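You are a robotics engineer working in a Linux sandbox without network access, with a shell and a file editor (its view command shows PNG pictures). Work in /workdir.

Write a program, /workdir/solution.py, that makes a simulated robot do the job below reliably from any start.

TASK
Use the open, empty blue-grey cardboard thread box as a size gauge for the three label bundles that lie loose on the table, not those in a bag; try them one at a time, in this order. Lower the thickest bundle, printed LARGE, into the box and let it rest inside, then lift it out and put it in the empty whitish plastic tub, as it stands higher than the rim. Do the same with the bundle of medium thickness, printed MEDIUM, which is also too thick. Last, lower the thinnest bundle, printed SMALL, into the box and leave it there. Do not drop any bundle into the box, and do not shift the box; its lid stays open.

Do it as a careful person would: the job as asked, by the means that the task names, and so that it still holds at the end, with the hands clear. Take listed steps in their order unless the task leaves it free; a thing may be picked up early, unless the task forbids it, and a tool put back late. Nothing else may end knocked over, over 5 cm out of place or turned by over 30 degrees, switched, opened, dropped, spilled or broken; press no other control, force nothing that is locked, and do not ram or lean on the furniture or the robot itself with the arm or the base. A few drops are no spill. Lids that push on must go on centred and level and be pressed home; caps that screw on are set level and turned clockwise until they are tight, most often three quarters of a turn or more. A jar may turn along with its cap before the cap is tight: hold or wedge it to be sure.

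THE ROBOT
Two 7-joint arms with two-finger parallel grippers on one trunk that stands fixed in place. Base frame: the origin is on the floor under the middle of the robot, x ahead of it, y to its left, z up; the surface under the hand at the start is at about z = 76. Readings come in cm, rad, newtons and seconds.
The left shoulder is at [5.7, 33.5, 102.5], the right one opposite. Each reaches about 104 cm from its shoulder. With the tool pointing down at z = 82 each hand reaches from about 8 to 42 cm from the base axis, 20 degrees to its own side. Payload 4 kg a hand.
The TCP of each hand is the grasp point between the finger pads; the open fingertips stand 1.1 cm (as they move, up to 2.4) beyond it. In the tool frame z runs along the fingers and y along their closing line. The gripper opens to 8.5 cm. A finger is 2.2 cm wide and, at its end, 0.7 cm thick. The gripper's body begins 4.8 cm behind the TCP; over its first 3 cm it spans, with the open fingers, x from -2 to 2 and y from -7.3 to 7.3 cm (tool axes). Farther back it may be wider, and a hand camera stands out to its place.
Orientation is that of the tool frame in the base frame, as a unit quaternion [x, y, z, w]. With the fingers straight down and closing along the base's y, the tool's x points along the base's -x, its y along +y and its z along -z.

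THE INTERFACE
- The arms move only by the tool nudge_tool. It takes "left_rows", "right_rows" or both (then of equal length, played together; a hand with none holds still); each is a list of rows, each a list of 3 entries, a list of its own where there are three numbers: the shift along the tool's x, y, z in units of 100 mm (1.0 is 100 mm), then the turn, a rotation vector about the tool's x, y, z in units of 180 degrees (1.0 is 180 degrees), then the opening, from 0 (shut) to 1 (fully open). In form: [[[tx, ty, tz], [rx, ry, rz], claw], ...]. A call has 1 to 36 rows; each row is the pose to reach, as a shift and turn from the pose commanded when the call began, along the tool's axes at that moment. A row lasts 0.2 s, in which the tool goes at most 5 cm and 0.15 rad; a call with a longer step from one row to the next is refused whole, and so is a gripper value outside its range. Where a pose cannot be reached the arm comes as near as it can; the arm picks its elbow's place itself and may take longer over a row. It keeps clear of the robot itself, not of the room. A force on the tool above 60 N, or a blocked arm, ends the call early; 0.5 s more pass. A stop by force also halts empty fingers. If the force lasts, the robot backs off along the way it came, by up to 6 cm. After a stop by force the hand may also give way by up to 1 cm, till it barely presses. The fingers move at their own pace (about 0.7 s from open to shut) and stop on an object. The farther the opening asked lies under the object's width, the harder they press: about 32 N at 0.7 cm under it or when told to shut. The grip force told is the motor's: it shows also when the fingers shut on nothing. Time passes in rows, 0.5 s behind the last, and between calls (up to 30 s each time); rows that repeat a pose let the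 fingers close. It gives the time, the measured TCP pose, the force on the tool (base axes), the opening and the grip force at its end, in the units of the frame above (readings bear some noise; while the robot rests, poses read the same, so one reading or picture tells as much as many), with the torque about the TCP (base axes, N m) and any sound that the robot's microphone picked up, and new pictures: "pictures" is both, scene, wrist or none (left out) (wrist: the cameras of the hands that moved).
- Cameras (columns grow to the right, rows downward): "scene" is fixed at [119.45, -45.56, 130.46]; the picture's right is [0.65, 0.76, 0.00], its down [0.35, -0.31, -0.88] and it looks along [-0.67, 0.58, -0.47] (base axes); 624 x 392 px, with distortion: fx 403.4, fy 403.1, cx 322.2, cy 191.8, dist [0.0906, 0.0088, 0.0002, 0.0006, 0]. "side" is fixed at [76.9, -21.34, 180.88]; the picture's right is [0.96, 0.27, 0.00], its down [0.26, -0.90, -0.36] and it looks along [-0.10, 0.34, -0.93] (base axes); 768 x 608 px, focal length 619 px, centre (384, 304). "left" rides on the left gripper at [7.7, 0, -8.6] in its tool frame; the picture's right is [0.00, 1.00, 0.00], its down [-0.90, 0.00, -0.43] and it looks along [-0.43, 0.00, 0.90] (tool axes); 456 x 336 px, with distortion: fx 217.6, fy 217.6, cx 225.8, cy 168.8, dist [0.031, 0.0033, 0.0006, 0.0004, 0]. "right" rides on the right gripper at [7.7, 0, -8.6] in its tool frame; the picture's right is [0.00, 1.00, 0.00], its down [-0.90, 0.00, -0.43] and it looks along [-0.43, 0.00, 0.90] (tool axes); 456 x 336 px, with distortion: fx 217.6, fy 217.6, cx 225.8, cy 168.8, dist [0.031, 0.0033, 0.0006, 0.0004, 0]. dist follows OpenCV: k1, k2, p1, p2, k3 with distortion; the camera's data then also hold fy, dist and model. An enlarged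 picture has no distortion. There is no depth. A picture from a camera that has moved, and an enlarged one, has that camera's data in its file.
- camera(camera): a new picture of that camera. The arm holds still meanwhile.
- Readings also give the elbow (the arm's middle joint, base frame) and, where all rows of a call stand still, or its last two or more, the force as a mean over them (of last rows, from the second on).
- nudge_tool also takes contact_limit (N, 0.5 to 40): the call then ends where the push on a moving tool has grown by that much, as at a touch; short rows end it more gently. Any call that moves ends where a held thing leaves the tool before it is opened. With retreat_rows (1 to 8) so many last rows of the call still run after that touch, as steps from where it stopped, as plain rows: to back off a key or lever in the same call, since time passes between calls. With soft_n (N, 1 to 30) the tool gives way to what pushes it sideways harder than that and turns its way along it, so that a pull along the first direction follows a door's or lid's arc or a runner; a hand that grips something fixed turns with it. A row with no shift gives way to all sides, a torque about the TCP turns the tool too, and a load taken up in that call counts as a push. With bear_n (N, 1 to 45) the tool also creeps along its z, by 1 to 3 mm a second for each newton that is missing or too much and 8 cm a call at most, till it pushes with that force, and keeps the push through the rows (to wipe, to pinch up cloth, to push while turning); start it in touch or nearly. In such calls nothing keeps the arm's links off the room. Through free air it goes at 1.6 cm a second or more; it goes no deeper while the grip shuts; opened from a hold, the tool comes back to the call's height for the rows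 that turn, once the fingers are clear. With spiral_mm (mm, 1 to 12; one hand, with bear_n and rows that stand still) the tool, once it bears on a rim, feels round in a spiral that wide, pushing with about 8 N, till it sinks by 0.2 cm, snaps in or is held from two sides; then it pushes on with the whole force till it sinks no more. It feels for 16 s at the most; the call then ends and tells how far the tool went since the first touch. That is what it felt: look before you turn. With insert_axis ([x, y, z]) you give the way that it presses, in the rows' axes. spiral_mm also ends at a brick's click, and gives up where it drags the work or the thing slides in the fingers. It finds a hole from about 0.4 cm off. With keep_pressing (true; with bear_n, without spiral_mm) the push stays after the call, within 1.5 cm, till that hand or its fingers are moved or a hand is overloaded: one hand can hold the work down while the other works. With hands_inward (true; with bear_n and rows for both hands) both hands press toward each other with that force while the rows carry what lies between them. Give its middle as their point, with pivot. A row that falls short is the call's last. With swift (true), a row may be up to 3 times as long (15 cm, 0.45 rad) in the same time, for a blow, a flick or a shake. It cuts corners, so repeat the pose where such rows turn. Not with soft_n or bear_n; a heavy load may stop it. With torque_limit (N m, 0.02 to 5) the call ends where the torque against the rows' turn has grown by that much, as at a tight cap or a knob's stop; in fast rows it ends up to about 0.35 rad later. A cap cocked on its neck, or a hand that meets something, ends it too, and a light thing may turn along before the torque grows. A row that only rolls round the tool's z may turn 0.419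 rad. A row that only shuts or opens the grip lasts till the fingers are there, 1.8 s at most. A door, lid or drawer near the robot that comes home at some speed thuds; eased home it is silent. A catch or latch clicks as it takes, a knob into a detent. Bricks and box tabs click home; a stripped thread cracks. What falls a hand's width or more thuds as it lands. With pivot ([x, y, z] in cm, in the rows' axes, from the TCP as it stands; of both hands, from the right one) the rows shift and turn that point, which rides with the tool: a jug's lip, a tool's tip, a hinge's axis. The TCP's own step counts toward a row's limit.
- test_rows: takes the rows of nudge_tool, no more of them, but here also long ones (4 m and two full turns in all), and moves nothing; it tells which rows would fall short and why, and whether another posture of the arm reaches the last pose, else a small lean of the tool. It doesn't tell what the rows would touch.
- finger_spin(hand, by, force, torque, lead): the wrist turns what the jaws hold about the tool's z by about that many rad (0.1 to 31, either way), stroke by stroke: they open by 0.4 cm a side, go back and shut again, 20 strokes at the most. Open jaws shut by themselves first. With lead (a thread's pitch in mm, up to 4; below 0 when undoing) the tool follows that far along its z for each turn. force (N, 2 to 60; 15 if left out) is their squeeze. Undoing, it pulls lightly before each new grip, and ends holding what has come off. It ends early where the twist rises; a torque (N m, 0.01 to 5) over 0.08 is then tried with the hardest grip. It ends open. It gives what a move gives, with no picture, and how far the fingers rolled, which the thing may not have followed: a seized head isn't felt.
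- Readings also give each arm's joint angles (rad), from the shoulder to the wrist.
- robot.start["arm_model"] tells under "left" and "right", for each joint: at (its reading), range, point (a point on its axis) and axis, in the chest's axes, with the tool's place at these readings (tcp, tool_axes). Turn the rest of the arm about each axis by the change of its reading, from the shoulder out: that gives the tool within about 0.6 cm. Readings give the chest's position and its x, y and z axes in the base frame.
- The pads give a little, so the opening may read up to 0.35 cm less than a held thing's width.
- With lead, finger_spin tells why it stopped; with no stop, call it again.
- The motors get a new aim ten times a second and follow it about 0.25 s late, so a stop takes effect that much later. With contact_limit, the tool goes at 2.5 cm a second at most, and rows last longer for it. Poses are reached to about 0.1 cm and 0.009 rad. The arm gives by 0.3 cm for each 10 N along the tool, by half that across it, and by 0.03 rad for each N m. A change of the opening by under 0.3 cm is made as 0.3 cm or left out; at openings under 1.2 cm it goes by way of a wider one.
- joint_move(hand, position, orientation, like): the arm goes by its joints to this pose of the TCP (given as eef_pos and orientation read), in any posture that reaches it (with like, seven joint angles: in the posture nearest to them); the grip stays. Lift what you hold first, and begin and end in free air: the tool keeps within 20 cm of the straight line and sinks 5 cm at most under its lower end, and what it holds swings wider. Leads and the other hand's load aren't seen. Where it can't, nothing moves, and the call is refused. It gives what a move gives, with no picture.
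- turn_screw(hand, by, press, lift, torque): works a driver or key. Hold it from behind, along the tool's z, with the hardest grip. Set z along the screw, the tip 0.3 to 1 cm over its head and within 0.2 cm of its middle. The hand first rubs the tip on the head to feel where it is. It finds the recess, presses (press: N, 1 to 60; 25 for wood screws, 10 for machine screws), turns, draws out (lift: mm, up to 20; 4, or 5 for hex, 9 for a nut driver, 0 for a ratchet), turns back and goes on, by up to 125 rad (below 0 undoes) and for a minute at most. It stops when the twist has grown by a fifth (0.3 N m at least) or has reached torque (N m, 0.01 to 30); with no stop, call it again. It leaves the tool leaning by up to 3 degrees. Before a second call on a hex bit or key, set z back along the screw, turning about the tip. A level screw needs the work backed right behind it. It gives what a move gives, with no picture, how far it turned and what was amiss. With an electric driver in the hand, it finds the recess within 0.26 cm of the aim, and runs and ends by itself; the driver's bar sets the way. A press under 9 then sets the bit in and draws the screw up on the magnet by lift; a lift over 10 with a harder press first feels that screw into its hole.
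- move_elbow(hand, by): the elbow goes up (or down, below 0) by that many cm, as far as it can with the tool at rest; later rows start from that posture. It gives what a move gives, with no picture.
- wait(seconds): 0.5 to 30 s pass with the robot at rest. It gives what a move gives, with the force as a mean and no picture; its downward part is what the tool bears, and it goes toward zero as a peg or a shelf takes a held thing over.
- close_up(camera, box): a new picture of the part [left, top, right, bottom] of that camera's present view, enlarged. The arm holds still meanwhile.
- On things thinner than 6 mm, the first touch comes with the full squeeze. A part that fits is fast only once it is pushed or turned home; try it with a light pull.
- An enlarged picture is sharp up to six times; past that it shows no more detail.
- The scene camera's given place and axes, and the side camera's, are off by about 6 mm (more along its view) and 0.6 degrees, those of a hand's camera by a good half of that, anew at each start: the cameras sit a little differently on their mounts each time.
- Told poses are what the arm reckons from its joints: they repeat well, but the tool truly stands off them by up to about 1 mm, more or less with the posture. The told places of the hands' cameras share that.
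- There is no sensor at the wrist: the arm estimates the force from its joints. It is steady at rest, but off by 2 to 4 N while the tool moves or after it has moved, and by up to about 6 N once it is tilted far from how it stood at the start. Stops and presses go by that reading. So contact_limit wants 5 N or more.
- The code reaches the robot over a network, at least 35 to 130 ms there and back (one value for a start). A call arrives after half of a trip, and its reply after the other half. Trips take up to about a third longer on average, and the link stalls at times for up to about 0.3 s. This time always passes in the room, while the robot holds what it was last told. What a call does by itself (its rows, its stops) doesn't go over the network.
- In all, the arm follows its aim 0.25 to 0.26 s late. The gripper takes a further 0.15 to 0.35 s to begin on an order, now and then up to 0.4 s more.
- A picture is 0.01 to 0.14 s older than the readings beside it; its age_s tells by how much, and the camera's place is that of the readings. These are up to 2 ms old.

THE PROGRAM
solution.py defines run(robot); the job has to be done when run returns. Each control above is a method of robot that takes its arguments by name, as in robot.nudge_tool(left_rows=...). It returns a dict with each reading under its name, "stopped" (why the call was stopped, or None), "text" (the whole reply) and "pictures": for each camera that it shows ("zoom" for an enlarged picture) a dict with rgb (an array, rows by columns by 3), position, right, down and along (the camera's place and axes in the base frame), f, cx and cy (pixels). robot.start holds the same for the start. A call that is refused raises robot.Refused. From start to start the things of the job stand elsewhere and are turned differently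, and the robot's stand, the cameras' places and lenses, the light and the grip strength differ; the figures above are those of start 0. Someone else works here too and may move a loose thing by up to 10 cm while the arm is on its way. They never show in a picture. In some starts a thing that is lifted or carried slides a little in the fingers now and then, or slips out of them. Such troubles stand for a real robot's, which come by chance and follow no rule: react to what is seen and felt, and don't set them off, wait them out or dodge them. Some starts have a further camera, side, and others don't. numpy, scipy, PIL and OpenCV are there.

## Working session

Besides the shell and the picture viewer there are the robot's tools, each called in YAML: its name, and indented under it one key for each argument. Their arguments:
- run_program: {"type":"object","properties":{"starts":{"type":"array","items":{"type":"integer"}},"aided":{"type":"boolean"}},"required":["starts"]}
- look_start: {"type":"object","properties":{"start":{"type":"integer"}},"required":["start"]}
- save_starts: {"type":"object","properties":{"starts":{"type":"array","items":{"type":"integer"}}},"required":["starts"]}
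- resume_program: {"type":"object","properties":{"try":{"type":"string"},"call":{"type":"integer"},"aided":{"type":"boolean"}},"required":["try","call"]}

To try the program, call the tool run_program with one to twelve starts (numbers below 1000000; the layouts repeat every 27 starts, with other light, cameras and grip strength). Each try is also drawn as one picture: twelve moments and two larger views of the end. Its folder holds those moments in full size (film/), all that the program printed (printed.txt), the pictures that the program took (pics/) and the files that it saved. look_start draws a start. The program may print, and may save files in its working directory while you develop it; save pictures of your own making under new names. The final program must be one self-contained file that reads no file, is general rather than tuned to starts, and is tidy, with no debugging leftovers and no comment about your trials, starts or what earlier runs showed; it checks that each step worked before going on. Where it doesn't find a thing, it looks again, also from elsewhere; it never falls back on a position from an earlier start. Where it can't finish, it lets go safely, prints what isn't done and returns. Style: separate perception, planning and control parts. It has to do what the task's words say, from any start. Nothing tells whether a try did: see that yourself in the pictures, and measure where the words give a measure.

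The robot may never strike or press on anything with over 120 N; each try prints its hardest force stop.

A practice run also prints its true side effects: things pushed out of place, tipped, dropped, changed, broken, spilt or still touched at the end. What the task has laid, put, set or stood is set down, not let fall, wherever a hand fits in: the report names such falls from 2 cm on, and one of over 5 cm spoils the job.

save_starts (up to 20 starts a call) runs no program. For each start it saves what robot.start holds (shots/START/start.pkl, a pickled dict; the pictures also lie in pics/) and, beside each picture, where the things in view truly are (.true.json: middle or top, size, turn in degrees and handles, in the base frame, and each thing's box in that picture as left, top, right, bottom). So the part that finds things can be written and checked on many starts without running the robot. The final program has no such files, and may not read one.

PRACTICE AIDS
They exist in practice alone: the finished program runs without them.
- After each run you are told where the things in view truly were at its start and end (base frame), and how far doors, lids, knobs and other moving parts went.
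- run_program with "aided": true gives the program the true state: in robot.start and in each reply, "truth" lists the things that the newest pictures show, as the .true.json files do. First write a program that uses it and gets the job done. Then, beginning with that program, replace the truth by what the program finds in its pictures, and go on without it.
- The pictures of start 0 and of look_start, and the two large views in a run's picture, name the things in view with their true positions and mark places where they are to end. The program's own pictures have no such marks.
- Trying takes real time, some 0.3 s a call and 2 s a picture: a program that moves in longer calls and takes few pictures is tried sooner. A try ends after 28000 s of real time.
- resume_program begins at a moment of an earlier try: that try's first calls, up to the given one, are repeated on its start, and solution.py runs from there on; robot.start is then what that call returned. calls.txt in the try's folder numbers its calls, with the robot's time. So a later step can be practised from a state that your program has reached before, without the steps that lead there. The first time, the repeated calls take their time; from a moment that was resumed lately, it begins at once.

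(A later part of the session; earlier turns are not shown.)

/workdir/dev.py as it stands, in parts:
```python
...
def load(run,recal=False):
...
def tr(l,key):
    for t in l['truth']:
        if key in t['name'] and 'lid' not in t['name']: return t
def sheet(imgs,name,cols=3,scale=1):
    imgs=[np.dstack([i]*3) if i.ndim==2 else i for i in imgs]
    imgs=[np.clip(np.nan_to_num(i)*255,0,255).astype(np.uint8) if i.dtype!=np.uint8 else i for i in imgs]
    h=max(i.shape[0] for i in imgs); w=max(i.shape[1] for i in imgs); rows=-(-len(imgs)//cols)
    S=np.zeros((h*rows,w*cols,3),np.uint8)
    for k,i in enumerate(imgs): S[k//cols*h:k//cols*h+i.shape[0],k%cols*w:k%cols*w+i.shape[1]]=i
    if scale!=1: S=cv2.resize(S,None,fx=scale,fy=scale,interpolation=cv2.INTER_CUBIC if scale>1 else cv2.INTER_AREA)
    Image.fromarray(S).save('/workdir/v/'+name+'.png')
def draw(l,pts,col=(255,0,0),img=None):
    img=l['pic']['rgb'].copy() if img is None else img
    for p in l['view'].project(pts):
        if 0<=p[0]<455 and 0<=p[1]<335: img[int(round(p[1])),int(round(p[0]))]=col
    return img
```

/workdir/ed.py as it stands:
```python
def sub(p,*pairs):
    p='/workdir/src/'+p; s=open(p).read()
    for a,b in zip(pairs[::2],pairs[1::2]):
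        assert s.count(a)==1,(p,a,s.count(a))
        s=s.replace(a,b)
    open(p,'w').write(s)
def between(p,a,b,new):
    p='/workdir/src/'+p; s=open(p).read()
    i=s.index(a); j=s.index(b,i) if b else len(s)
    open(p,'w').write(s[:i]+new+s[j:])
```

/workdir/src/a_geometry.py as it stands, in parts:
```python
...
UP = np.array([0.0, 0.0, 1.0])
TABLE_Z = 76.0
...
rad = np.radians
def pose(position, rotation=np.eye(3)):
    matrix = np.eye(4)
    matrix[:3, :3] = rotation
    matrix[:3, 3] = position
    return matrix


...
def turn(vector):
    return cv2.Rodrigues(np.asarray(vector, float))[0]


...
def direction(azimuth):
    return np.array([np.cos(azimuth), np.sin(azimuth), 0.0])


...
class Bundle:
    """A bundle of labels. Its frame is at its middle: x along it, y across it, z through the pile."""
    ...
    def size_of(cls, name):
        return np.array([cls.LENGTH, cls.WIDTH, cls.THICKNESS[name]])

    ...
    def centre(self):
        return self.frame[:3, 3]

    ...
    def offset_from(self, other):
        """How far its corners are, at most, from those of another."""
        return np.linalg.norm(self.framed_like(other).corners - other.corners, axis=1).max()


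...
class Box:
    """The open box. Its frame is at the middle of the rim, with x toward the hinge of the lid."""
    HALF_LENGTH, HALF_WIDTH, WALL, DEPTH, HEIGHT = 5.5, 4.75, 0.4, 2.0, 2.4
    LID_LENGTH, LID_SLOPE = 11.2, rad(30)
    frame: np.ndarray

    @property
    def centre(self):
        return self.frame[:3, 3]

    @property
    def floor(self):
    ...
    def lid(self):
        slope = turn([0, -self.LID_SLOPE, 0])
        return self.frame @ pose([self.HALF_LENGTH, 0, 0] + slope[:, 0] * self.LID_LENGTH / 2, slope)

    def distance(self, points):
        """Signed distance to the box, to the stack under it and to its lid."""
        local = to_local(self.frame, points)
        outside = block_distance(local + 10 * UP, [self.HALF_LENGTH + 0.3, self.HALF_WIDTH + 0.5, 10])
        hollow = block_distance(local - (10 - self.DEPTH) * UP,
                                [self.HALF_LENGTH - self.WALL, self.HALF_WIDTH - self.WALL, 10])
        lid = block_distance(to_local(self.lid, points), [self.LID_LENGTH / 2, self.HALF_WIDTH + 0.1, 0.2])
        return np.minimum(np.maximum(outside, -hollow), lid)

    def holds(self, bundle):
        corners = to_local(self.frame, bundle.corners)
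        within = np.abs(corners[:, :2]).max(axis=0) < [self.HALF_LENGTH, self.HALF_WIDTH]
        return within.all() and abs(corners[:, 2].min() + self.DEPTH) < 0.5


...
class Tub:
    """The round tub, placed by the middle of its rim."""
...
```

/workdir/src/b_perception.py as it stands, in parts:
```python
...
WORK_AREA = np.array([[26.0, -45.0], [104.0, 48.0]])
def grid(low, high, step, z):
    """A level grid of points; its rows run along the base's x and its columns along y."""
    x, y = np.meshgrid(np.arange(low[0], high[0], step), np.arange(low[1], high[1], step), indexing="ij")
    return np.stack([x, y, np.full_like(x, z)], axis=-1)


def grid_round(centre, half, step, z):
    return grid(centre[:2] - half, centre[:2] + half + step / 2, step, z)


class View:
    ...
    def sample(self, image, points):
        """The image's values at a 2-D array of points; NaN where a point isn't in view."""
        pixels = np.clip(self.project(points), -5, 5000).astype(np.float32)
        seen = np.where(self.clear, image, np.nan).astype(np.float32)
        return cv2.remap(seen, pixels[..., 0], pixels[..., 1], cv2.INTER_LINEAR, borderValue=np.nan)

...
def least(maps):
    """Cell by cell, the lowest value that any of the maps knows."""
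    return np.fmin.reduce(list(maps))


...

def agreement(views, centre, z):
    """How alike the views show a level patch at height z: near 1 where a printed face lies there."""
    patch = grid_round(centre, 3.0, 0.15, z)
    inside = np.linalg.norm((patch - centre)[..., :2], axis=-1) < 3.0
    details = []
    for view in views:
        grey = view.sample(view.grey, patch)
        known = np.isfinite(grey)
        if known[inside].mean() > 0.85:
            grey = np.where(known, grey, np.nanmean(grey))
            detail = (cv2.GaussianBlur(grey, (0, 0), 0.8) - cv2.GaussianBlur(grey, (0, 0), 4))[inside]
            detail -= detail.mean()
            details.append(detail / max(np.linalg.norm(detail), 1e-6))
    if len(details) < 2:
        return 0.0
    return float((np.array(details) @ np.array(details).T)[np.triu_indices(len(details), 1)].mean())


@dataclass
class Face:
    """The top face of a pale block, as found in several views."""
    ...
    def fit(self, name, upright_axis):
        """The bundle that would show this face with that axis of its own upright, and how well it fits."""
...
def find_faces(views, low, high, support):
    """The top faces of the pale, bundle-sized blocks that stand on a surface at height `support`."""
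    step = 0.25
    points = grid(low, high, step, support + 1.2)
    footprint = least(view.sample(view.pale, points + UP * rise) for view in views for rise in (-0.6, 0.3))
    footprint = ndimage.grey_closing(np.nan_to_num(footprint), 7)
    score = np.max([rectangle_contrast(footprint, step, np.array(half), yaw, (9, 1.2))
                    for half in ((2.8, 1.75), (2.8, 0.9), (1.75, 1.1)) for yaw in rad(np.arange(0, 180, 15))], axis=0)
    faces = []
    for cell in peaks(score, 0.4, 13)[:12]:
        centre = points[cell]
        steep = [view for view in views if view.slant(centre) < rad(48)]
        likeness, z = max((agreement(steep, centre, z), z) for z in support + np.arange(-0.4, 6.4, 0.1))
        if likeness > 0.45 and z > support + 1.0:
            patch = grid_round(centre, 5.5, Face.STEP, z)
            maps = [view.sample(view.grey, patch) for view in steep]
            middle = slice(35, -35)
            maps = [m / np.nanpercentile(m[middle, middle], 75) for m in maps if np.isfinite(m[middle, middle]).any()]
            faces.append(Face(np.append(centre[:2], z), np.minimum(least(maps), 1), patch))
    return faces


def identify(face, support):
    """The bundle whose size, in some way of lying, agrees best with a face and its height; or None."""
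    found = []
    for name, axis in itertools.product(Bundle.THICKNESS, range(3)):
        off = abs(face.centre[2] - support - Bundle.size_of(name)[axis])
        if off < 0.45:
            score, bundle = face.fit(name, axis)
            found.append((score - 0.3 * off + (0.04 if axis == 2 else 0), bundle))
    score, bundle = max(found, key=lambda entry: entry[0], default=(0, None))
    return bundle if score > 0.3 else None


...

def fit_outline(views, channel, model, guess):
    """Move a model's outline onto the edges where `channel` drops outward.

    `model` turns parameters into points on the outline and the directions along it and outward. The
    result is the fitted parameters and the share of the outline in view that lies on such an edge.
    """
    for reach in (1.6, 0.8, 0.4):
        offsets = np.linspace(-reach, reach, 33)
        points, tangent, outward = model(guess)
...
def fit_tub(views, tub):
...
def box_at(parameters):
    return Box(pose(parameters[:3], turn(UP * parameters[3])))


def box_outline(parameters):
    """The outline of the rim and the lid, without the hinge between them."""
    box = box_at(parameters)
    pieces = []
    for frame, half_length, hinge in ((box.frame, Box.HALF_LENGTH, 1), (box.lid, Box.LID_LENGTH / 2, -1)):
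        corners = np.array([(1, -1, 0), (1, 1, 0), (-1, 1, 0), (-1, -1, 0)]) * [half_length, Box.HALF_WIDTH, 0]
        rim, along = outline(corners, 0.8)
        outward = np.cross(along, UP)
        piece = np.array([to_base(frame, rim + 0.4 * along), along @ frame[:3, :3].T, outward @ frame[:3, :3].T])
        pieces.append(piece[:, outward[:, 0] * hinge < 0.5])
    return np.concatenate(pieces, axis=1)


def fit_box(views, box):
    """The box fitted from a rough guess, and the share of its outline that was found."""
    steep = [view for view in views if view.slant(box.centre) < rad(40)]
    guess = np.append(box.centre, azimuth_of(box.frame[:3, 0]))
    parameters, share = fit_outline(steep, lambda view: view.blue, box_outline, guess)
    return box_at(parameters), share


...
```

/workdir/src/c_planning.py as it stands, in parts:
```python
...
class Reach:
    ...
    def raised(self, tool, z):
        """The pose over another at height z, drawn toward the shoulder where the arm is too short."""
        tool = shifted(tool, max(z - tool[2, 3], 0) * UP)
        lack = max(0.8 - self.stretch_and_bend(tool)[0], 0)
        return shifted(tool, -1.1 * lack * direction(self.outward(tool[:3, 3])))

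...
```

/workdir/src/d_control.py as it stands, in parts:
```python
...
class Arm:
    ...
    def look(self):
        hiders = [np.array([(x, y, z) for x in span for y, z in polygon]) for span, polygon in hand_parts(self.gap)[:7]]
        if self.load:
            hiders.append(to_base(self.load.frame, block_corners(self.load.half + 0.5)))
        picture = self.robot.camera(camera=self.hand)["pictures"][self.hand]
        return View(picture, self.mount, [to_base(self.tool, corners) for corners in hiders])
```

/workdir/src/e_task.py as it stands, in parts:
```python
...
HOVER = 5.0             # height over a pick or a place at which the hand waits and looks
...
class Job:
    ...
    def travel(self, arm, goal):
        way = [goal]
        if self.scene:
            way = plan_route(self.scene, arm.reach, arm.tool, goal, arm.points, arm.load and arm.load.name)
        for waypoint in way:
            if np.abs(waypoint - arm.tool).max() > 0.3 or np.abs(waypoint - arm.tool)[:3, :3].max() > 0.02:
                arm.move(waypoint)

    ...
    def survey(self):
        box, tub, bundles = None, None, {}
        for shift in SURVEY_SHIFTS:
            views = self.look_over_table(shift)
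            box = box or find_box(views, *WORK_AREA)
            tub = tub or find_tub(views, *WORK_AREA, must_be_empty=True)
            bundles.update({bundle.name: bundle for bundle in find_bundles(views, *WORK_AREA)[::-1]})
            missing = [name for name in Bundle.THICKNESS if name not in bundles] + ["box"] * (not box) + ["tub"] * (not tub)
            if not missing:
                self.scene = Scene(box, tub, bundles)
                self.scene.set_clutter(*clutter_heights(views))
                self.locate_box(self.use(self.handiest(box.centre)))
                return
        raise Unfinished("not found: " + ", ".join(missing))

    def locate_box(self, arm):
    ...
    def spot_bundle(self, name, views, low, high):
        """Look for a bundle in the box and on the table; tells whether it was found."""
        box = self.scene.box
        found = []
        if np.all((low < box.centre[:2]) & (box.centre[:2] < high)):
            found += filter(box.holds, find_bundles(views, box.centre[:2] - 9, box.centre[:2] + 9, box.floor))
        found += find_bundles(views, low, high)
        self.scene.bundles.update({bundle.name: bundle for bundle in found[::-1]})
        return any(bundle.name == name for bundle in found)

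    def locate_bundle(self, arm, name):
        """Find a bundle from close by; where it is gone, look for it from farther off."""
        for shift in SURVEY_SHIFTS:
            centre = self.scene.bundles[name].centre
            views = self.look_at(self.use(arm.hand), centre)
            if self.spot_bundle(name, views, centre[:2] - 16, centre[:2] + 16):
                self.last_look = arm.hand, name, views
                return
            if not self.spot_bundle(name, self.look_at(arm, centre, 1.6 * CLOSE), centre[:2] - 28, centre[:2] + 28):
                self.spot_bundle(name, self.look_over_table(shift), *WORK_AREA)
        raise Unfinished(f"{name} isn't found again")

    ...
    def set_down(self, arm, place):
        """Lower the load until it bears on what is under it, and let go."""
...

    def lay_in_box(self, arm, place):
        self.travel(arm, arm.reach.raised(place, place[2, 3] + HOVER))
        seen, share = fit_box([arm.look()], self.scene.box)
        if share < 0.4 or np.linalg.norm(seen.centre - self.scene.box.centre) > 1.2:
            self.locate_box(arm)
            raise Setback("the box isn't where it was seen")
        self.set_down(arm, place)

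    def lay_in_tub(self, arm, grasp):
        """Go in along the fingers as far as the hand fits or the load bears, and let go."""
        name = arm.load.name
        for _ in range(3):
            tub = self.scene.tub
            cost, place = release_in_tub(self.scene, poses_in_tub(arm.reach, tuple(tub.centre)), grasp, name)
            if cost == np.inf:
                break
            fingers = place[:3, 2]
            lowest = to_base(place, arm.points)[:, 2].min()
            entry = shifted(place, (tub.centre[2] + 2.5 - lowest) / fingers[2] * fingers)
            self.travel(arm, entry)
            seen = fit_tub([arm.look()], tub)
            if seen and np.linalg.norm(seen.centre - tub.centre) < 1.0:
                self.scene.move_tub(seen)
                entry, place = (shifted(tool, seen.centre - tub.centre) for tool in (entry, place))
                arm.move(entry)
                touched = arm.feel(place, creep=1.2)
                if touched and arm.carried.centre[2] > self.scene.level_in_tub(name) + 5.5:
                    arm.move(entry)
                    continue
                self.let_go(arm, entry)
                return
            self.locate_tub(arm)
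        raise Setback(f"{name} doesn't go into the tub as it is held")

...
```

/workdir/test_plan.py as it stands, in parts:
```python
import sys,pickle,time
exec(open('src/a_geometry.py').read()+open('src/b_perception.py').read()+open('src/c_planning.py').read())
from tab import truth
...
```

```bash
cd /workdir; cat >> dev.py <<'E'
def pairs(L):
    i=0
    while i<len(L)-1:
        l=L[i]
        if l['tag'][-2:]==['locate_bundle','look_at']:
            V=[l['view'],L[i+1]['view']]; mid=(V[0].frame[:3,3]+V[1].frame[:3,3])/2
            ts=[(n,tr(l,n)) for n in Bundle.THICKNESS if tr(l,n)]
            nm,t=min(ts,key=lambda e:np.linalg.norm((e[1]['centre']-mid)[:2]))
            yield l,V,nm,Bundle(nm,pose(t['centre'],turn(UP*rad((t['yaw'] or 0)+90))))
            i+=1
        i+=1
E
cat > /tmp/a.py <<'E'
import sys; sys.path.insert(0,'/workdir')
from dev import *
def agree(views,centre,z,r):
    patch=grid_round(centre,r,0.1,z); inside=np.linalg.norm((patch-centre)[...,:2],axis=-1)<r
    D=[]
    for v in views:
        g=cv2.GaussianBlur(v.sample(v.grey,patch),(0,0),0.8)[inside]; g=g-g.mean(); D.append(g/np.linalg.norm(g))
    return D[0]@D[1]
ims=[]
for run in ('009_start0','009_start1','009_start2'):
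    L=load(run); out={}
    for k,(l,V,nm,b) in enumerate(pairs(L)):
        c=b.centre; top=b.top
        res=[max((agree(V,c+[.2,-.2,0],z,r),z) for z in top+np.arange(-1,1,.03)) for r in (1.2,1.5,1.8)]
        print(run,l['n'],nm,'h%.0f'%(V[0].frame[2,3]-top),' '.join('%.2f (%.2f)'%(z-top,a) for a,z in res))
        if l['n'] in (12,110,81,90): ims+=[np.dstack([v.sample(v.rgb[...,j],grid_round(c,5,.04,top)) for j in range(3)])/7 for v in V]
sheet(ims,'a',cols=6)
E
python3 /tmp/a.py
```

```text
009_start0 12 LARGE h25 0.02 (1.00) 0.02 (1.00) -0.01 (0.99)
009_start0 15 LARGE h24 -0.01 (1.00) -0.01 (1.00) -0.01 (1.00)
009_start0 21 LARGE h25 -0.07 (0.99) -0.07 (0.98) -0.13 (0.97)
009_start0 23 LARGE h41 0.08 (0.98) -0.07 (0.97) -0.10 (0.97)
009_start0 25 LARGE h25 -0.07 (0.99) -0.10 (0.99) -0.13 (0.99)
009_start0 31 LARGE h25 -0.04 (0.99) -0.10 (0.99) -0.13 (0.97)
009_start0 37 LARGE h25 -0.04 (1.00) -0.04 (0.99) -0.10 (0.98)
009_start0 39 LARGE h41 -0.07 (0.98) -0.10 (0.98) -0.19 (0.97)
009_start0 41 LARGE h25 -0.04 (0.99) -0.07 (0.98) -0.13 (0.98)
009_start0 47 LARGE h25 -0.07 (0.99) -0.10 (0.99) -0.16 (0.98)
009_start0 53 LARGE h25 -0.01 (0.99) -0.07 (0.98) -0.10 (0.98)
009_start0 59 LARGE h24 -0.10 (1.00) -0.19 (0.98) -0.19 (0.97)
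009_start0 65 LARGE h25 -0.04 (0.99) -0.04 (0.99) -0.10 (0.97)
009_start0 71 LARGE h25 -0.13 (0.99) -0.16 (0.99) -0.22 (0.98)
009_start0 77 LARGE h25 -0.04 (0.99) -0.07 (0.99) -0.13 (0.98)
009_start0 81 LARGE h25 -0.04 (0.99) -0.07 (0.99) -0.10 (0.99)
009_start0 84 LARGE h25 -0.07 (1.00) -0.07 (0.99) -0.07 (0.99)
009_start0 90 SMALL h26 -0.07 (0.99) -0.07 (0.99) -0.07 (0.99)
009_start0 92 MEDIUM h41 -1.00 (nan) -1.00 (nan) -1.00 (nan)
009_start0 104 MEDIUM h25 0.05 (1.00) 0.05 (1.00) -0.01 (0.97)
009_start0 110 MEDIUM h25 -0.01 (1.00) -0.01 (1.00) -0.04 (0.99)
009_start0 116 MEDIUM h25 -0.04 (1.00) -0.01 (1.00) -0.01 (0.99)
009_start0 122 MEDIUM h25 0.02 (0.99) -0.04 (0.99) -0.07 (0.98)
009_start0 128 MEDIUM h25 -0.13 (1.00) -0.13 (1.00) -0.13 (0.99)
009_start0 134 MEDIUM h25 -0.04 (0.99) -0.07 (0.99) -0.10 (0.98)
009_start0 140 MEDIUM h25 -0.01 (0.99) -0.10 (0.99) -0.13 (0.98)
009_start0 146 MEDIUM h25 -0.07 (1.00) -0.07 (0.99) -0.10 (0.99)
009_start0 152 MEDIUM h25 -0.10 (0.99) -0.04 (0.99) -0.07 (0.99)
009_start0 158 MEDIUM h25 -0.01 (1.00) -0.04 (0.99) -0.07 (0.99)
009_start0 164 MEDIUM h25 0.02 (0.99) -0.04 (0.99) -0.07 (0.98)
009_start0 166 MEDIUM h41 -0.22 (0.98) -0.19 (0.97) -0.19 (0.96)
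009_start0 178 MEDIUM h25 -0.04 (0.99) -0.10 (0.98) -0.13 (0.95)
009_start0 180 MEDIUM h41 -0.07 (0.99) -0.07 (0.99) -0.07 (0.98)
009_start0 192 MEDIUM h25 0.05 (0.99) -0.04 (0.98) -0.10 (0.95)
009_start0 194 MEDIUM h41 -0.01 (0.97) -0.01 (0.97) -0.07 (0.95)
009_start1 12 LARGE h26 -0.13 (1.00) -0.16 (0.99) -0.16 (0.99)
009_start1 18 LARGE h25 -0.16 (0.99) -0.22 (0.99) -0.25 (0.97)
009_start1 20 LARGE h42 -0.19 (0.98) -0.19 (0.99) -0.22 (0.99)
009_start1 32 LARGE h26 -0.16 (1.00) -0.19 (0.99) -0.22 (0.99)
009_start1 34 LARGE h42 -0.01 (0.99) -0.19 (0.99) -0.25 (0.98)
009_start1 36 LARGE h25 -0.10 (1.00) -0.16 (1.00) -0.19 (0.99)
009_start2 12 LARGE h25 0.02 (1.00) -0.01 (1.00) -0.07 (0.98)
009_start2 18 LARGE h25 0.05 (0.99) -0.01 (0.99) -0.04 (0.97)
009_start2 24 LARGE h25 0.05 (0.98) -0.04 (0.98) -0.07 (0.96)
009_start2 30 LARGE h25 -0.10 (1.00) -0.19 (0.99) -0.22 (0.97)
009_start2 36 LARGE h25 0.02 (0.98) -0.10 (0.98) -0.16 (0.97)
009_start2 42 LARGE h25 -0.01 (0.99) -0.10 (0.99) -0.13 (0.98)
009_start2 45 LARGE h25 -0.28 (0.99) -0.37 (0.97) -0.34 (0.96)
009_start2 51 LARGE h25 -0.19 (1.00) -0.25 (0.99) -0.31 (0.99)
009_start2 53 LARGE h41 0.02 (0.96) -0.16 (0.96) -0.22 (0.95)
009_start2 55 LARGE h25 -0.01 (0.99) -0.10 (0.97) -0.16 (0.96)
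009_start2 61 LARGE h25 0.02 (0.99) 0.02 (0.99) -0.04 (0.98)
009_start2 67 LARGE h25 0.08 (0.99) 0.02 (0.98) -0.04 (0.96)
009_start2 73 LARGE h25 -0.16 (0.99) -0.13 (0.99) -0.16 (0.98)
```

View /workdir/v/a.png

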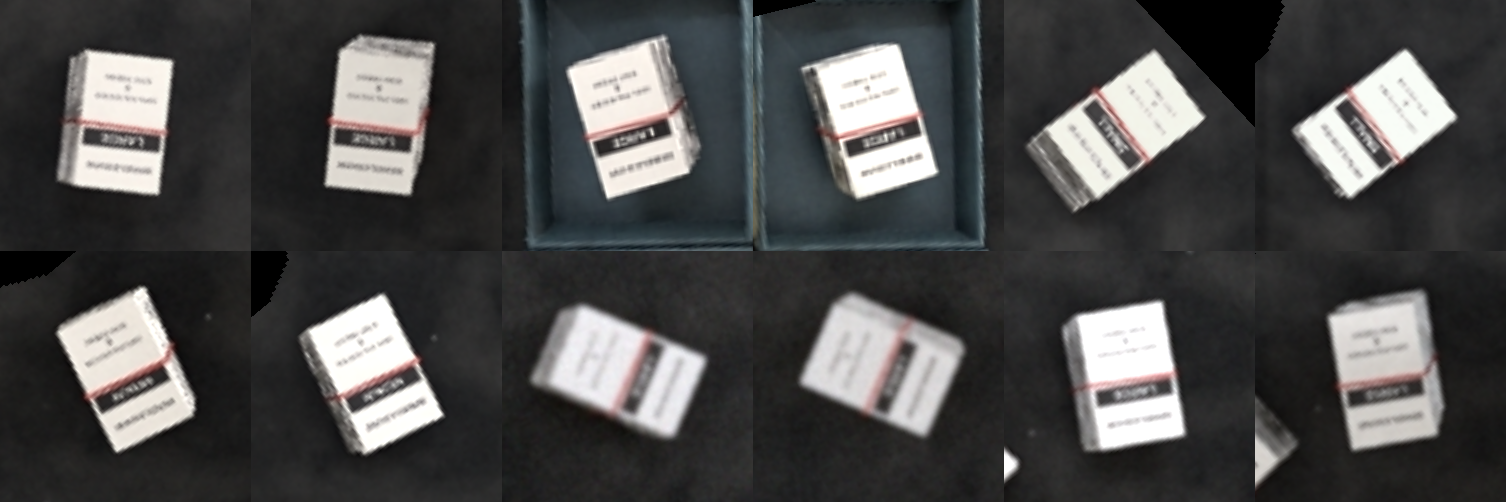

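```bash
cd /workdir; cat > /tmp/a.py <<'E'
import sys; sys.path.insert(0,'/workdir')
from dev import *
import dev
for run in ('009_start0','009_start1','009_start2'):
    L=load(run); t=tr(L[0],'top thread'); tb=np.append(np.array(t['centre'])+1.2*UP,rad(1))
    V=[l['view'] for l in L if l['tag'][-2:]==['locate_box','look_at']][:6]
    H=[l['view'] for l in L if l['tag'][-1]=='lay_in_box'][:2]
    def model(p):
        Box.HALF_WIDTH,Box.HALF_LENGTH,Box.LID_LENGTH=4.75,5.5,11.2
        pts,al,out=box_outline(tb+[0,p[5],0,0]); lid=pts[:,2]>tb[2]+.01; side=np.abs(out[:,1])>.5
        g=np.where(lid,np.where(side,p[0],p[1]),np.where(side,p[2],p[3]))
        return pts+out*g[:,None]+lid[:,None]*UP*p[4],al,out
    for vs in (V,V+H):
        print(run,fit_outline(vs,lambda v:v.blue,model,np.zeros(6)))
E
python3 /tmp/a.py
```

```text
009_start0 (array([ 0.11, -0.18, -0.01,  0.16,  0.22,  0.06]), np.float64(0.9305912596401028))
009_start0 (array([ 0.09, -0.14, -0.02,  0.16,  0.15,  0.07]), np.float64(0.9178082191780822))
009_start1 (array([ 0.13, -0.25,  0.03,  0.27,  0.25,  0.15]), np.float64(0.9671717171717171))
009_start1 (array([ 0.11, -0.23,  0.  ,  0.27,  0.21,  0.15]), np.float64(0.9511111111111111))
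009_start2 (array([ 0.09, -0.09,  0.02,  0.08,  0.18,  0.18]), np.float64(0.9740932642487047))
009_start2 (array([ 0.08, -0.08,  0.  ,  0.08,  0.15,  0.19]), np.float64(0.9772209567198178))
```

```bash
cd /workdir; python3 - <<'E'
import sys; sys.path.insert(0,'/workdir')
from ed import *
sub('a_geometry.py','LID_LENGTH, LID_SLOPE = 11.2, rad(30)','LID_LENGTH, LID_HALF_WIDTH, LID_SLOPE = 11.1, 4.85, rad(30)',
'pose([self.HALF_LENGTH, 0, 0] + slope','pose([self.HALF_LENGTH, 0, 0.15] + slope',
'[self.LID_LENGTH / 2, self.HALF_WIDTH + 0.1, 0.2]','[self.LID_LENGTH / 2, self.LID_HALF_WIDTH, 0.2]')
sub('b_perception.py','''    for frame, half_length, hinge in ((box.frame, Box.HALF_LENGTH, 1), (box.lid, Box.LID_LENGTH / 2, -1)):
        corners = np.array([(1, -1, 0), (1, 1, 0), (-1, 1, 0), (-1, -1, 0)]) * [half_length, Box.HALF_WIDTH, 0]
''','''    for frame, half, hinge in ((box.frame, (Box.HALF_LENGTH, Box.HALF_WIDTH, 0), 1),
                               (box.lid, (Box.LID_LENGTH / 2, Box.LID_HALF_WIDTH, 0), -1)):
        corners = np.array([(1, -1, 0), (1, 1, 0), (-1, 1, 0), (-1, -1, 0)]) * half
''')
between('b_perception.py','def agreement(','@dataclass\nclass Face','''def agreement(views, centre, z, radius=3.0):
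    """How alike the views show a level disc at height z: near 1 where a printed face lies there."""
    patch = grid_round(centre, radius, radius / 18, z)
    inside = np.linalg.norm((patch - centre)[..., :2], axis=-1) < radius
    details = []
    for view in views:
        grey = view.sample(view.grey, patch)
        known = np.isfinite(grey)
        if known[inside].mean() > 0.85:
            grey = np.where(known, grey, np.nanmean(grey))
            detail = (cv2.GaussianBlur(grey, (0, 0), 0.9) - cv2.GaussianBlur(grey, (0, 0), 5))[inside]
            detail -= detail.mean()
            details.append(detail / max(np.linalg.norm(detail), 1e-6))
    if len(details) < 2:
        return 0.0
    return float((np.array(details) @ np.array(details).T)[np.triu_indices(len(details), 1)].mean())


''')
sub('b_perception.py','''        if likeness > 0.45 and z > support + 1.0:
            patch''','''        if likeness > 0.45 and z > support + 0.8:
            inner, height = max((agreement(steep, centre, h, 1.3), h) for h in z + np.arange(-0.4, 1.3, 0.04))
            z = height if inner > 0.75 else z
            patch''')
between('b_perception.py','def identify(','def fit_outline','''def identify(face, support, known):
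    """The bundle whose size, in some way of lying, agrees best with a face and its height, and its score."""
    found = []
    for name, axis in itertools.product(Bundle.THICKNESS, range(3)):
        expected = name in known and np.linalg.norm((known[name].centre - face.centre)[:2]) < 1.5
        error = face.centre[2] - support - Bundle.size_of(name)[axis]
        off = max(abs(error) - 0.3 * expected, 0)
        if off < 0.45:
            score, bundle = face.fit(name, axis)
            bundle.frame[2, 3] -= error / 2
            found.append((score - 0.3 * off + 0.04 * (axis == 2), bundle))
    return max(found, key=lambda entry: entry[0], default=(0, None))


def find_bundles(views, low, high, support, known):
    """The bundles that the views show on a surface, by name; `known` tells where they were before."""
    found = [identify(face, support, known) for face in find_faces(views, low, high, support)]
    return {bundle.name: bundle for score, bundle in sorted(found, key=lambda entry: entry[0]) if score > 0.3}


''')
sub('e_task.py','bundles.update({bundle.name: bundle for bundle in find_bundles(views, *WORK_AREA)[::-1]})','bundles.update(find_bundles(views, *WORK_AREA, TABLE_Z, bundles))')
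between('e_task.py','        box = self.scene.box\n        found = []','    def locate_bundle','''        box, known = self.scene.box, self.scene.bundles
        found = find_bundles(views, low, high, TABLE_Z, known)
        if np.all((low < box.centre[:2]) & (box.centre[:2] < high)):
            boxed = find_bundles(views, box.centre[:2] - 9, box.centre[:2] + 9, box.floor, known)
            found.update({bundle.name: bundle for bundle in boxed.values() if box.holds(bundle)})
        known.update(found)
        return name in found

''')
between('e_task.py','    def lay_in_box','    def lay_in_tub','''    def lay_in_box(self, arm, place):
        box = self.scene.box
        self.travel(arm, arm.reach.raised(place, place[2, 3] + HOVER))
        seen, share = fit_box([arm.look()], box)
        if share < 0.4 or np.linalg.norm(seen.centre - box.centre) > 1.2:
            self.locate_box(arm)
            place = self.scene.box.frame @ np.linalg.inv(box.frame) @ place
            self.travel(arm, arm.reach.raised(place, place[2, 3] + HOVER))
        self.set_down(arm, place)

''')
E
cat > /tmp/a.py <<'E'
import sys; sys.path.insert(0,'/workdir')
from dev import *
for run in ('009_start0','009_start1','009_start2'):
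    L=load(run); t=tr(L[0],'top thread'); tb=np.append(np.array(t['centre'])+1.2*UP,rad(1))
    k=0;m=0
    for i,l in enumerate(L):
        if l['tag'][-1]=='lay_in_box':
            b,s=fit_box([l['view']],box_at(tb+[-.1,0,.15,0])); k+=1
            if k<3: print(' hover',l['n'],b.centre-tb[:3],s)
        if l['tag'][-2:]==['locate_box','look_at'] and L[i-1]['tag']==l['tag'] and m<1:
            b,s=fit_box([l['view'],L[i-1]['view']],box_at(tb+[-.1,0,.15,0])); m+=1
            print(' box',l['n'],b.centre-tb[:3],s)
    F=find_bundles([l['view'] for l in L[:10]],*WORK_AREA,TABLE_Z,{})
    print('survey',[(n,b.centre-tr(L[0],n)['centre']) for n,b in F.items()])
    E=[]
    for l,V,nm,b in pairs(L):
        c=b.centre; F=find_bundles(V,c[:2]-16,c[:2]+16,81.6 if c[2]>81 else 76,{})
        if nm in F: E.append(np.append(F[nm].centre-c,F[nm].offset_from(b)))
        else: print('miss',l['n'],nm,list(F))
    print(np.mean(E,0),np.abs(E).max(0))
    for i,l in enumerate(L):
        if l['tag'][-1]=='pick':
            nm=min(Bundle.THICKNESS,key=lambda n:np.linalg.norm(tr(L[i-1],n)['centre']-l['tool'][:3,3]) if tr(L[i-1],n) else 99); c=np.array(tr(L[i-1],nm)['centre'])
            print('%.2f'%max(agreement([l['view'],L[j]['view']],c,c[2]+Bundle.THICKNESS[nm]/2) for j in (i-1,i-2)),end=' ')
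    print()
E
python3 /tmp/a.py
```

```text
 box 11 [-0.09  0.01  0.08] 0.9006622516556292
 hover 18 [ 0.19  0.02 -0.09] 0.8666666666666667
 hover 28 [ 0.19  0.02 -0.05] 0.8333333333333334
survey [('SMALL', array([-0.15,  0.  , -0.14])), ('MEDIUM', array([-0.15, -0.1 ,  0.05])), ('LARGE', array([-0.15, -0.05, -0.02]))]
miss 92 MEDIUM []
[-0.18 -0.07 -0.02  0.25] [0.25 0.15 0.18 0.36]
-0.05 0.94 0.84 0.89 0.81 0.90 0.91 0.91 0.89 0.89 0.91 0.88 0.95 0.87 0.94 0.94 0.90 0.93 0.91 0.91 0.91 0.92 0.94 
 box 11 [-0.2   0.1   0.09] 0.9459459459459459
 hover 15 [-0.19  0.18 -0.11] 0.8333333333333334
 hover 39 [-0.38  0.13 -0.22] 0.8666666666666667
survey [('MEDIUM', array([-0.15,  0.05,  0.01])), ('LARGE', array([-0.15,  0.05, -0.03])), ('SMALL', array([-0.05, -0.1 ,  0.03]))]
miss 20 LARGE ['MEDIUM', 'SMALL']
[-0.18  0.04 -0.05  0.26] [0.25 0.05 0.09 0.37]
0.90 0.83 
 box 11 [-0.01  0.16  0.06] 0.9473684210526315
 hover 15 [ 0.13  0.18 -0.01] 0.8666666666666667
 hover 21 [ 0.04  0.17 -0.01] 0.9333333333333333
survey [('LARGE', array([0.05, 0.05, 0.03])), ('MEDIUM', array([ 0.  , -0.05,  0.02])), ('SMALL', array([ 0.05, -0.05, -0.03]))]
[-0.08  0.1  -0.04  0.21] [0.15 0.2  0.19 0.39]
0.92 0.92 0.92 0.89 0.91 -0.15 0.94 0.90 0.92 0.91 0.89 
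```

```bash
cd /workdir; cat > /tmp/a.py <<'E'
import sys; sys.path.insert(0,'/workdir')
from dev import *
L=load('009_start1')
V=[L[20]['view'],L[21]['view']]; c=np.array(tr(L[20],'LARGE')['centre']); print(c)
for f in find_faces(V,c[:2]-16,c[:2]+16,76): print(f.centre,identify(f,76,{}))
points = grid(c[:2]-16,c[:2]+16, .25, 77.2)
fp = least(view.sample(view.pale, points + UP * rise) for view in V for rise in (-0.6, 0.3))
print([ (round(z,1),round(agreement(V,c,z),2),round(agreement(V,c,z,1.3),2)) for z in np.arange(77,81,.3)])
sheet([L[20]['pic']['rgb'],L[21]['pic']['rgb'],cv2.resize(fp,None,fx=2.5,fy=2.5)],'a')
E
python3 /tmp/a.py
```

```text
[68.1 -3.  77.6]
[67.85 -2.75 78.78] (np.float64(0.3769032666683193), Bundle(name='MEDIUM', frame=array([[ 0.89, -0.45,  0.  , 67.85],
       [ 0.45,  0.89,  0.  , -2.95],
       [ 0.  ,  0.  ,  1.  , 77.39],
       [ 0.  ,  0.  ,  0.  ,  1.  ]])))
[59.6   9.5  77.54] (np.float64(0.5260974020957966), Bundle(name='SMALL', frame=array([[-0.52, -0.86,  0.  , 58.7 ],
       [ 0.86, -0.52,  0.  , 10.9 ],
       [ 0.  ,  0.  ,  1.  , 76.77],
       [ 0.  ,  0.  ,  0.  ,  1.  ]])))
[(np.float64(77.0), 0.37, 0.71), (np.float64(77.3), 0.5, 0.74), (np.float64(77.6), 0.62, 0.79), (np.float64(77.9), 0.73, 0.86), (np.float64(78.2), 0.8, 0.92), (np.float64(78.5), 0.84, 0.94), (np.float64(78.8), 0.85, 0.95), (np.float64(79.1), 0.79, 0.95), (np.float64(79.4), 0.69, 0.94), (np.float64(79.7), 0.56, 0.93), (np.float64(80.0), 0.44, 0.91), (np.float64(80.3), 0.35, 0.88), (np.float64(80.6), 0.31, 0.84), (np.float64(80.9), 0.3, 0.77)]
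```

View /workdir/v/a.png

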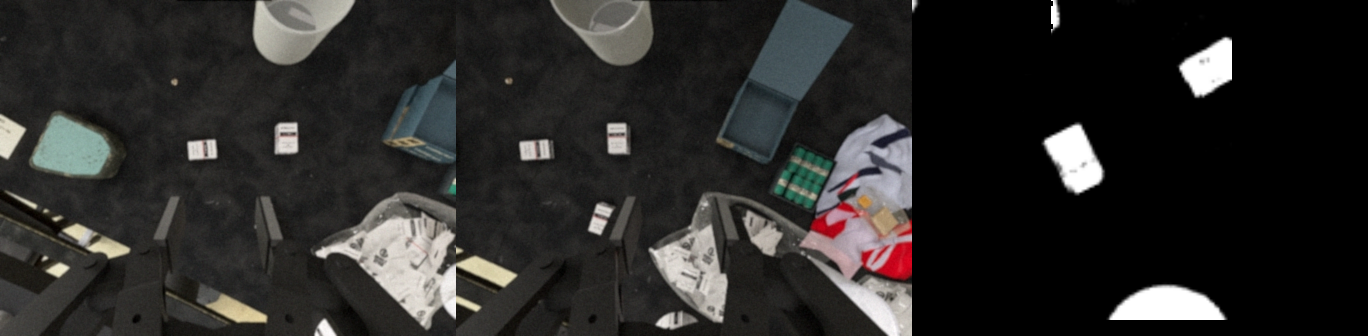

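```bash
cd /workdir; grep -n -A22 "PLAN LARGE plan_to_tub \[62" runs/009_start0/trace.txt | cut -c1-200; ls -la --time-style=full-iso runs/009_start*/log.pkl; cat > /tmp/a.py <<'E'
import sys; sys.path.insert(0,'/workdir')
from dev import *
L=load('009_start0')
tub=Tub(np.array([81.1,24.9,87.8]))
ring=np.array([tub.centre+Tub.RADIUS*direction(a) for a in np.linspace(0,6.28,60)])
for i in (87,88,89): t=fit_tub([L[i]['view']],tub); print(L[i]['tag'],t and t.centre-tub.centre)
sheet([draw(L[i],ring) for i in (87,88,89)],'a')
E
python3 /tmp/a.py
```

```text
318:PLAN LARGE plan_to_tub [62.08  1.11 77.45] yaw 120 True True ('left', 'cost 1.48', np.float64(3.5), 'lean -7 10', array([81.9, 24.7, 82.4])) box [ 81.44 -14.83  83.73] tub [80.97 24.83 87.82] 0.1s
319-306 t571 r park/travel/move 3 [61.69  0.77 88.71] err 0.12 0.2 gap 4.39 F [0.5, -0.3, -0.9]  
320-307 t576 r park/travel/move 19 [ 42.01 -41.97 112.02] err 0.04 0.2 gap 4.39 F [1.6, -0.6, -0.5]  
321-308 t579 l look_at/travel/move 15 [60.21 10.96 93.36] err 0.13 0.3 gap 8.52 F [0.4, 0.5, 2.6]  
322-309 look 84 left [('LARGE', [62.2, 1.1, 77.6], -60.0), ('thread', [81.6, -14.7, 82.4], -89.0), ('spare', [81.1, 24.9, 81.9], 3.0), ('MEDIUM', [36.2, 3.1, 77.2], -80.0), ('SMALL', [43.3, 24.1, 76.8
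323-310 t582 l look_at/travel/move 7 [52.57 -2.11 93.41] err 0.03 0.5 gap 8.52 F [-2.0, 0.0, 1.4]  
324-311 look 85 left [('LARGE', [62.2, 1.1, 77.6], -60.0), ('thread', [81.6, -14.7, 82.4], -89.0), ('spare', [81.1, 24.9, 81.9], 3.0), ('MEDIUM', [36.2, 3.1, 77.2], -80.0), ('SMALL', [43.3, 24.1, 76.8
325-312 t583 l bring/pick/set_opening 1 [52.58 -2.16 93.43] err 0.05 0.0 gap 5.53 F [-2.1, -0.2, 0.3]  
326-313 t587 l pick/travel/move 15 [63.58  2.13 84.89] err 0.15 0.3 gap 5.53 F [-3.0, -2.0, 2.5]  
327-314 look 86 left [('LARGE', [62.2, 1.1, 77.6], -60.0), ('thread', [81.6, -14.7, 82.4], -89.0), ('spare', [81.1, 24.9, 81.9], 3.0), ('MEDIUM', [36.2, 3.1, 77.2], -80.0), ('SMALL', [43.3, 24.1, 76.8
328-315 t591 l bring/pick/feel 15 [63.68  2.   80.04] err 0.08 0.3 gap 5.53 F [-0.2, 0.3, 4.3]  
329-316 t592 l pick/grip/set_opening 1 [63.69  2.03 80.05] err 0.03 0.2 gap 3.52 F [-0.2, 0.2, 4.4]  
330-317 t594 l bring/pick/move 4 [63.63  2.04 85.04] err 0.05 0.2 gap 3.52 F [-2.2, -2.1, -0.3]  
331-318 t596 l lay_in_tub/travel/move 8 [63.59  2.11 96.95] err 0.12 0.1 gap 3.52 F [-0.9, -1.3, 2.6]  
332-319 t600 l lay_in_tub/travel/move 15 [78.96 25.02 97.07] err 0.09 0.3 gap 3.52 F [-2.1, -2.9, 1.3]  
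333-320 t600 l lay_in_tub/travel/move 2 [79.51 24.98 95.53] err 0.14 0.4 gap 3.52 F [-3.0, -2.0, 2.0]  
334-321 look 87 left [('LARGE', [78.6, 25.1, 92.8], -97.0), ('thread', [81.6, -14.7, 82.4], -89.0), ('spare', [81.1, 24.9, 81.9], 3.0), ('MEDIUM', [36.2, 3.1, 77.2], -80.0), ('SMALL', [43.3, 24.1, 76.
335-322 t602 l bring/lay_in_tub/move 2 [79.66 24.98 95.67] err 0.11 0.3 gap 3.52 F [-1.7, -1.2, 2.1]  
336-323 t609 l bring/lay_in_tub/feel 36 [81.71 24.72 83.6 ] err 0.06 0.3 gap 3.52 F [-0.7, -1.3, 3.2]  
337-324 t613 l bring/lay_in_tub/feel 13 [81.9  24.64 82.3 ] err 0.08 0.6 gap 3.52 F [-1.2, -1.0, 3.1]  
338-325 t614 l lay_in_tub/let_go/set_opening 1 [81.89 24.63 82.29] err 0.02 0.5 gap 4.39 F [-1.0, -1.1, 3.6]  
339-326 t616 l lay_in_tub/let_go/move 6 [79.58 25.06 95.65] err 0.12 0.3 gap 4.39 F [-2.8, -1.6, -0.1]  
340-327 t617 l look_at/travel/move 4 [75.66 31.64 98.71] err 0.04 0.2 gap 4.39 F [-1.5, -2.7, 0.4]  
-rw-r--r-- 1 agent agent 94951848 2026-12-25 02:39:16.092718883 +0000 runs/009_start0/log.pkl
-rw-r--r-- 1 agent agent 19358977 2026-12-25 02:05:03.116643849 +0000 runs/009_start1/log.pkl
-rw-r--r-- 1 agent agent 36414400 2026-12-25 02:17:55.532672080 +0000 runs/009_start2/log.pkl
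['_run_module_as_main', '_run_code', 'bring', 'lay_in_tub'] [-0.15 -0.1  -0.03]
['_run_code', 'bring', 'check_in_tub', 'look_at'] [-0.09 -0.11 -0.08]
['_run_code', 'bring', 'check_in_tub', 'look_at'] [-0.08 -0.04 -0.02]
```

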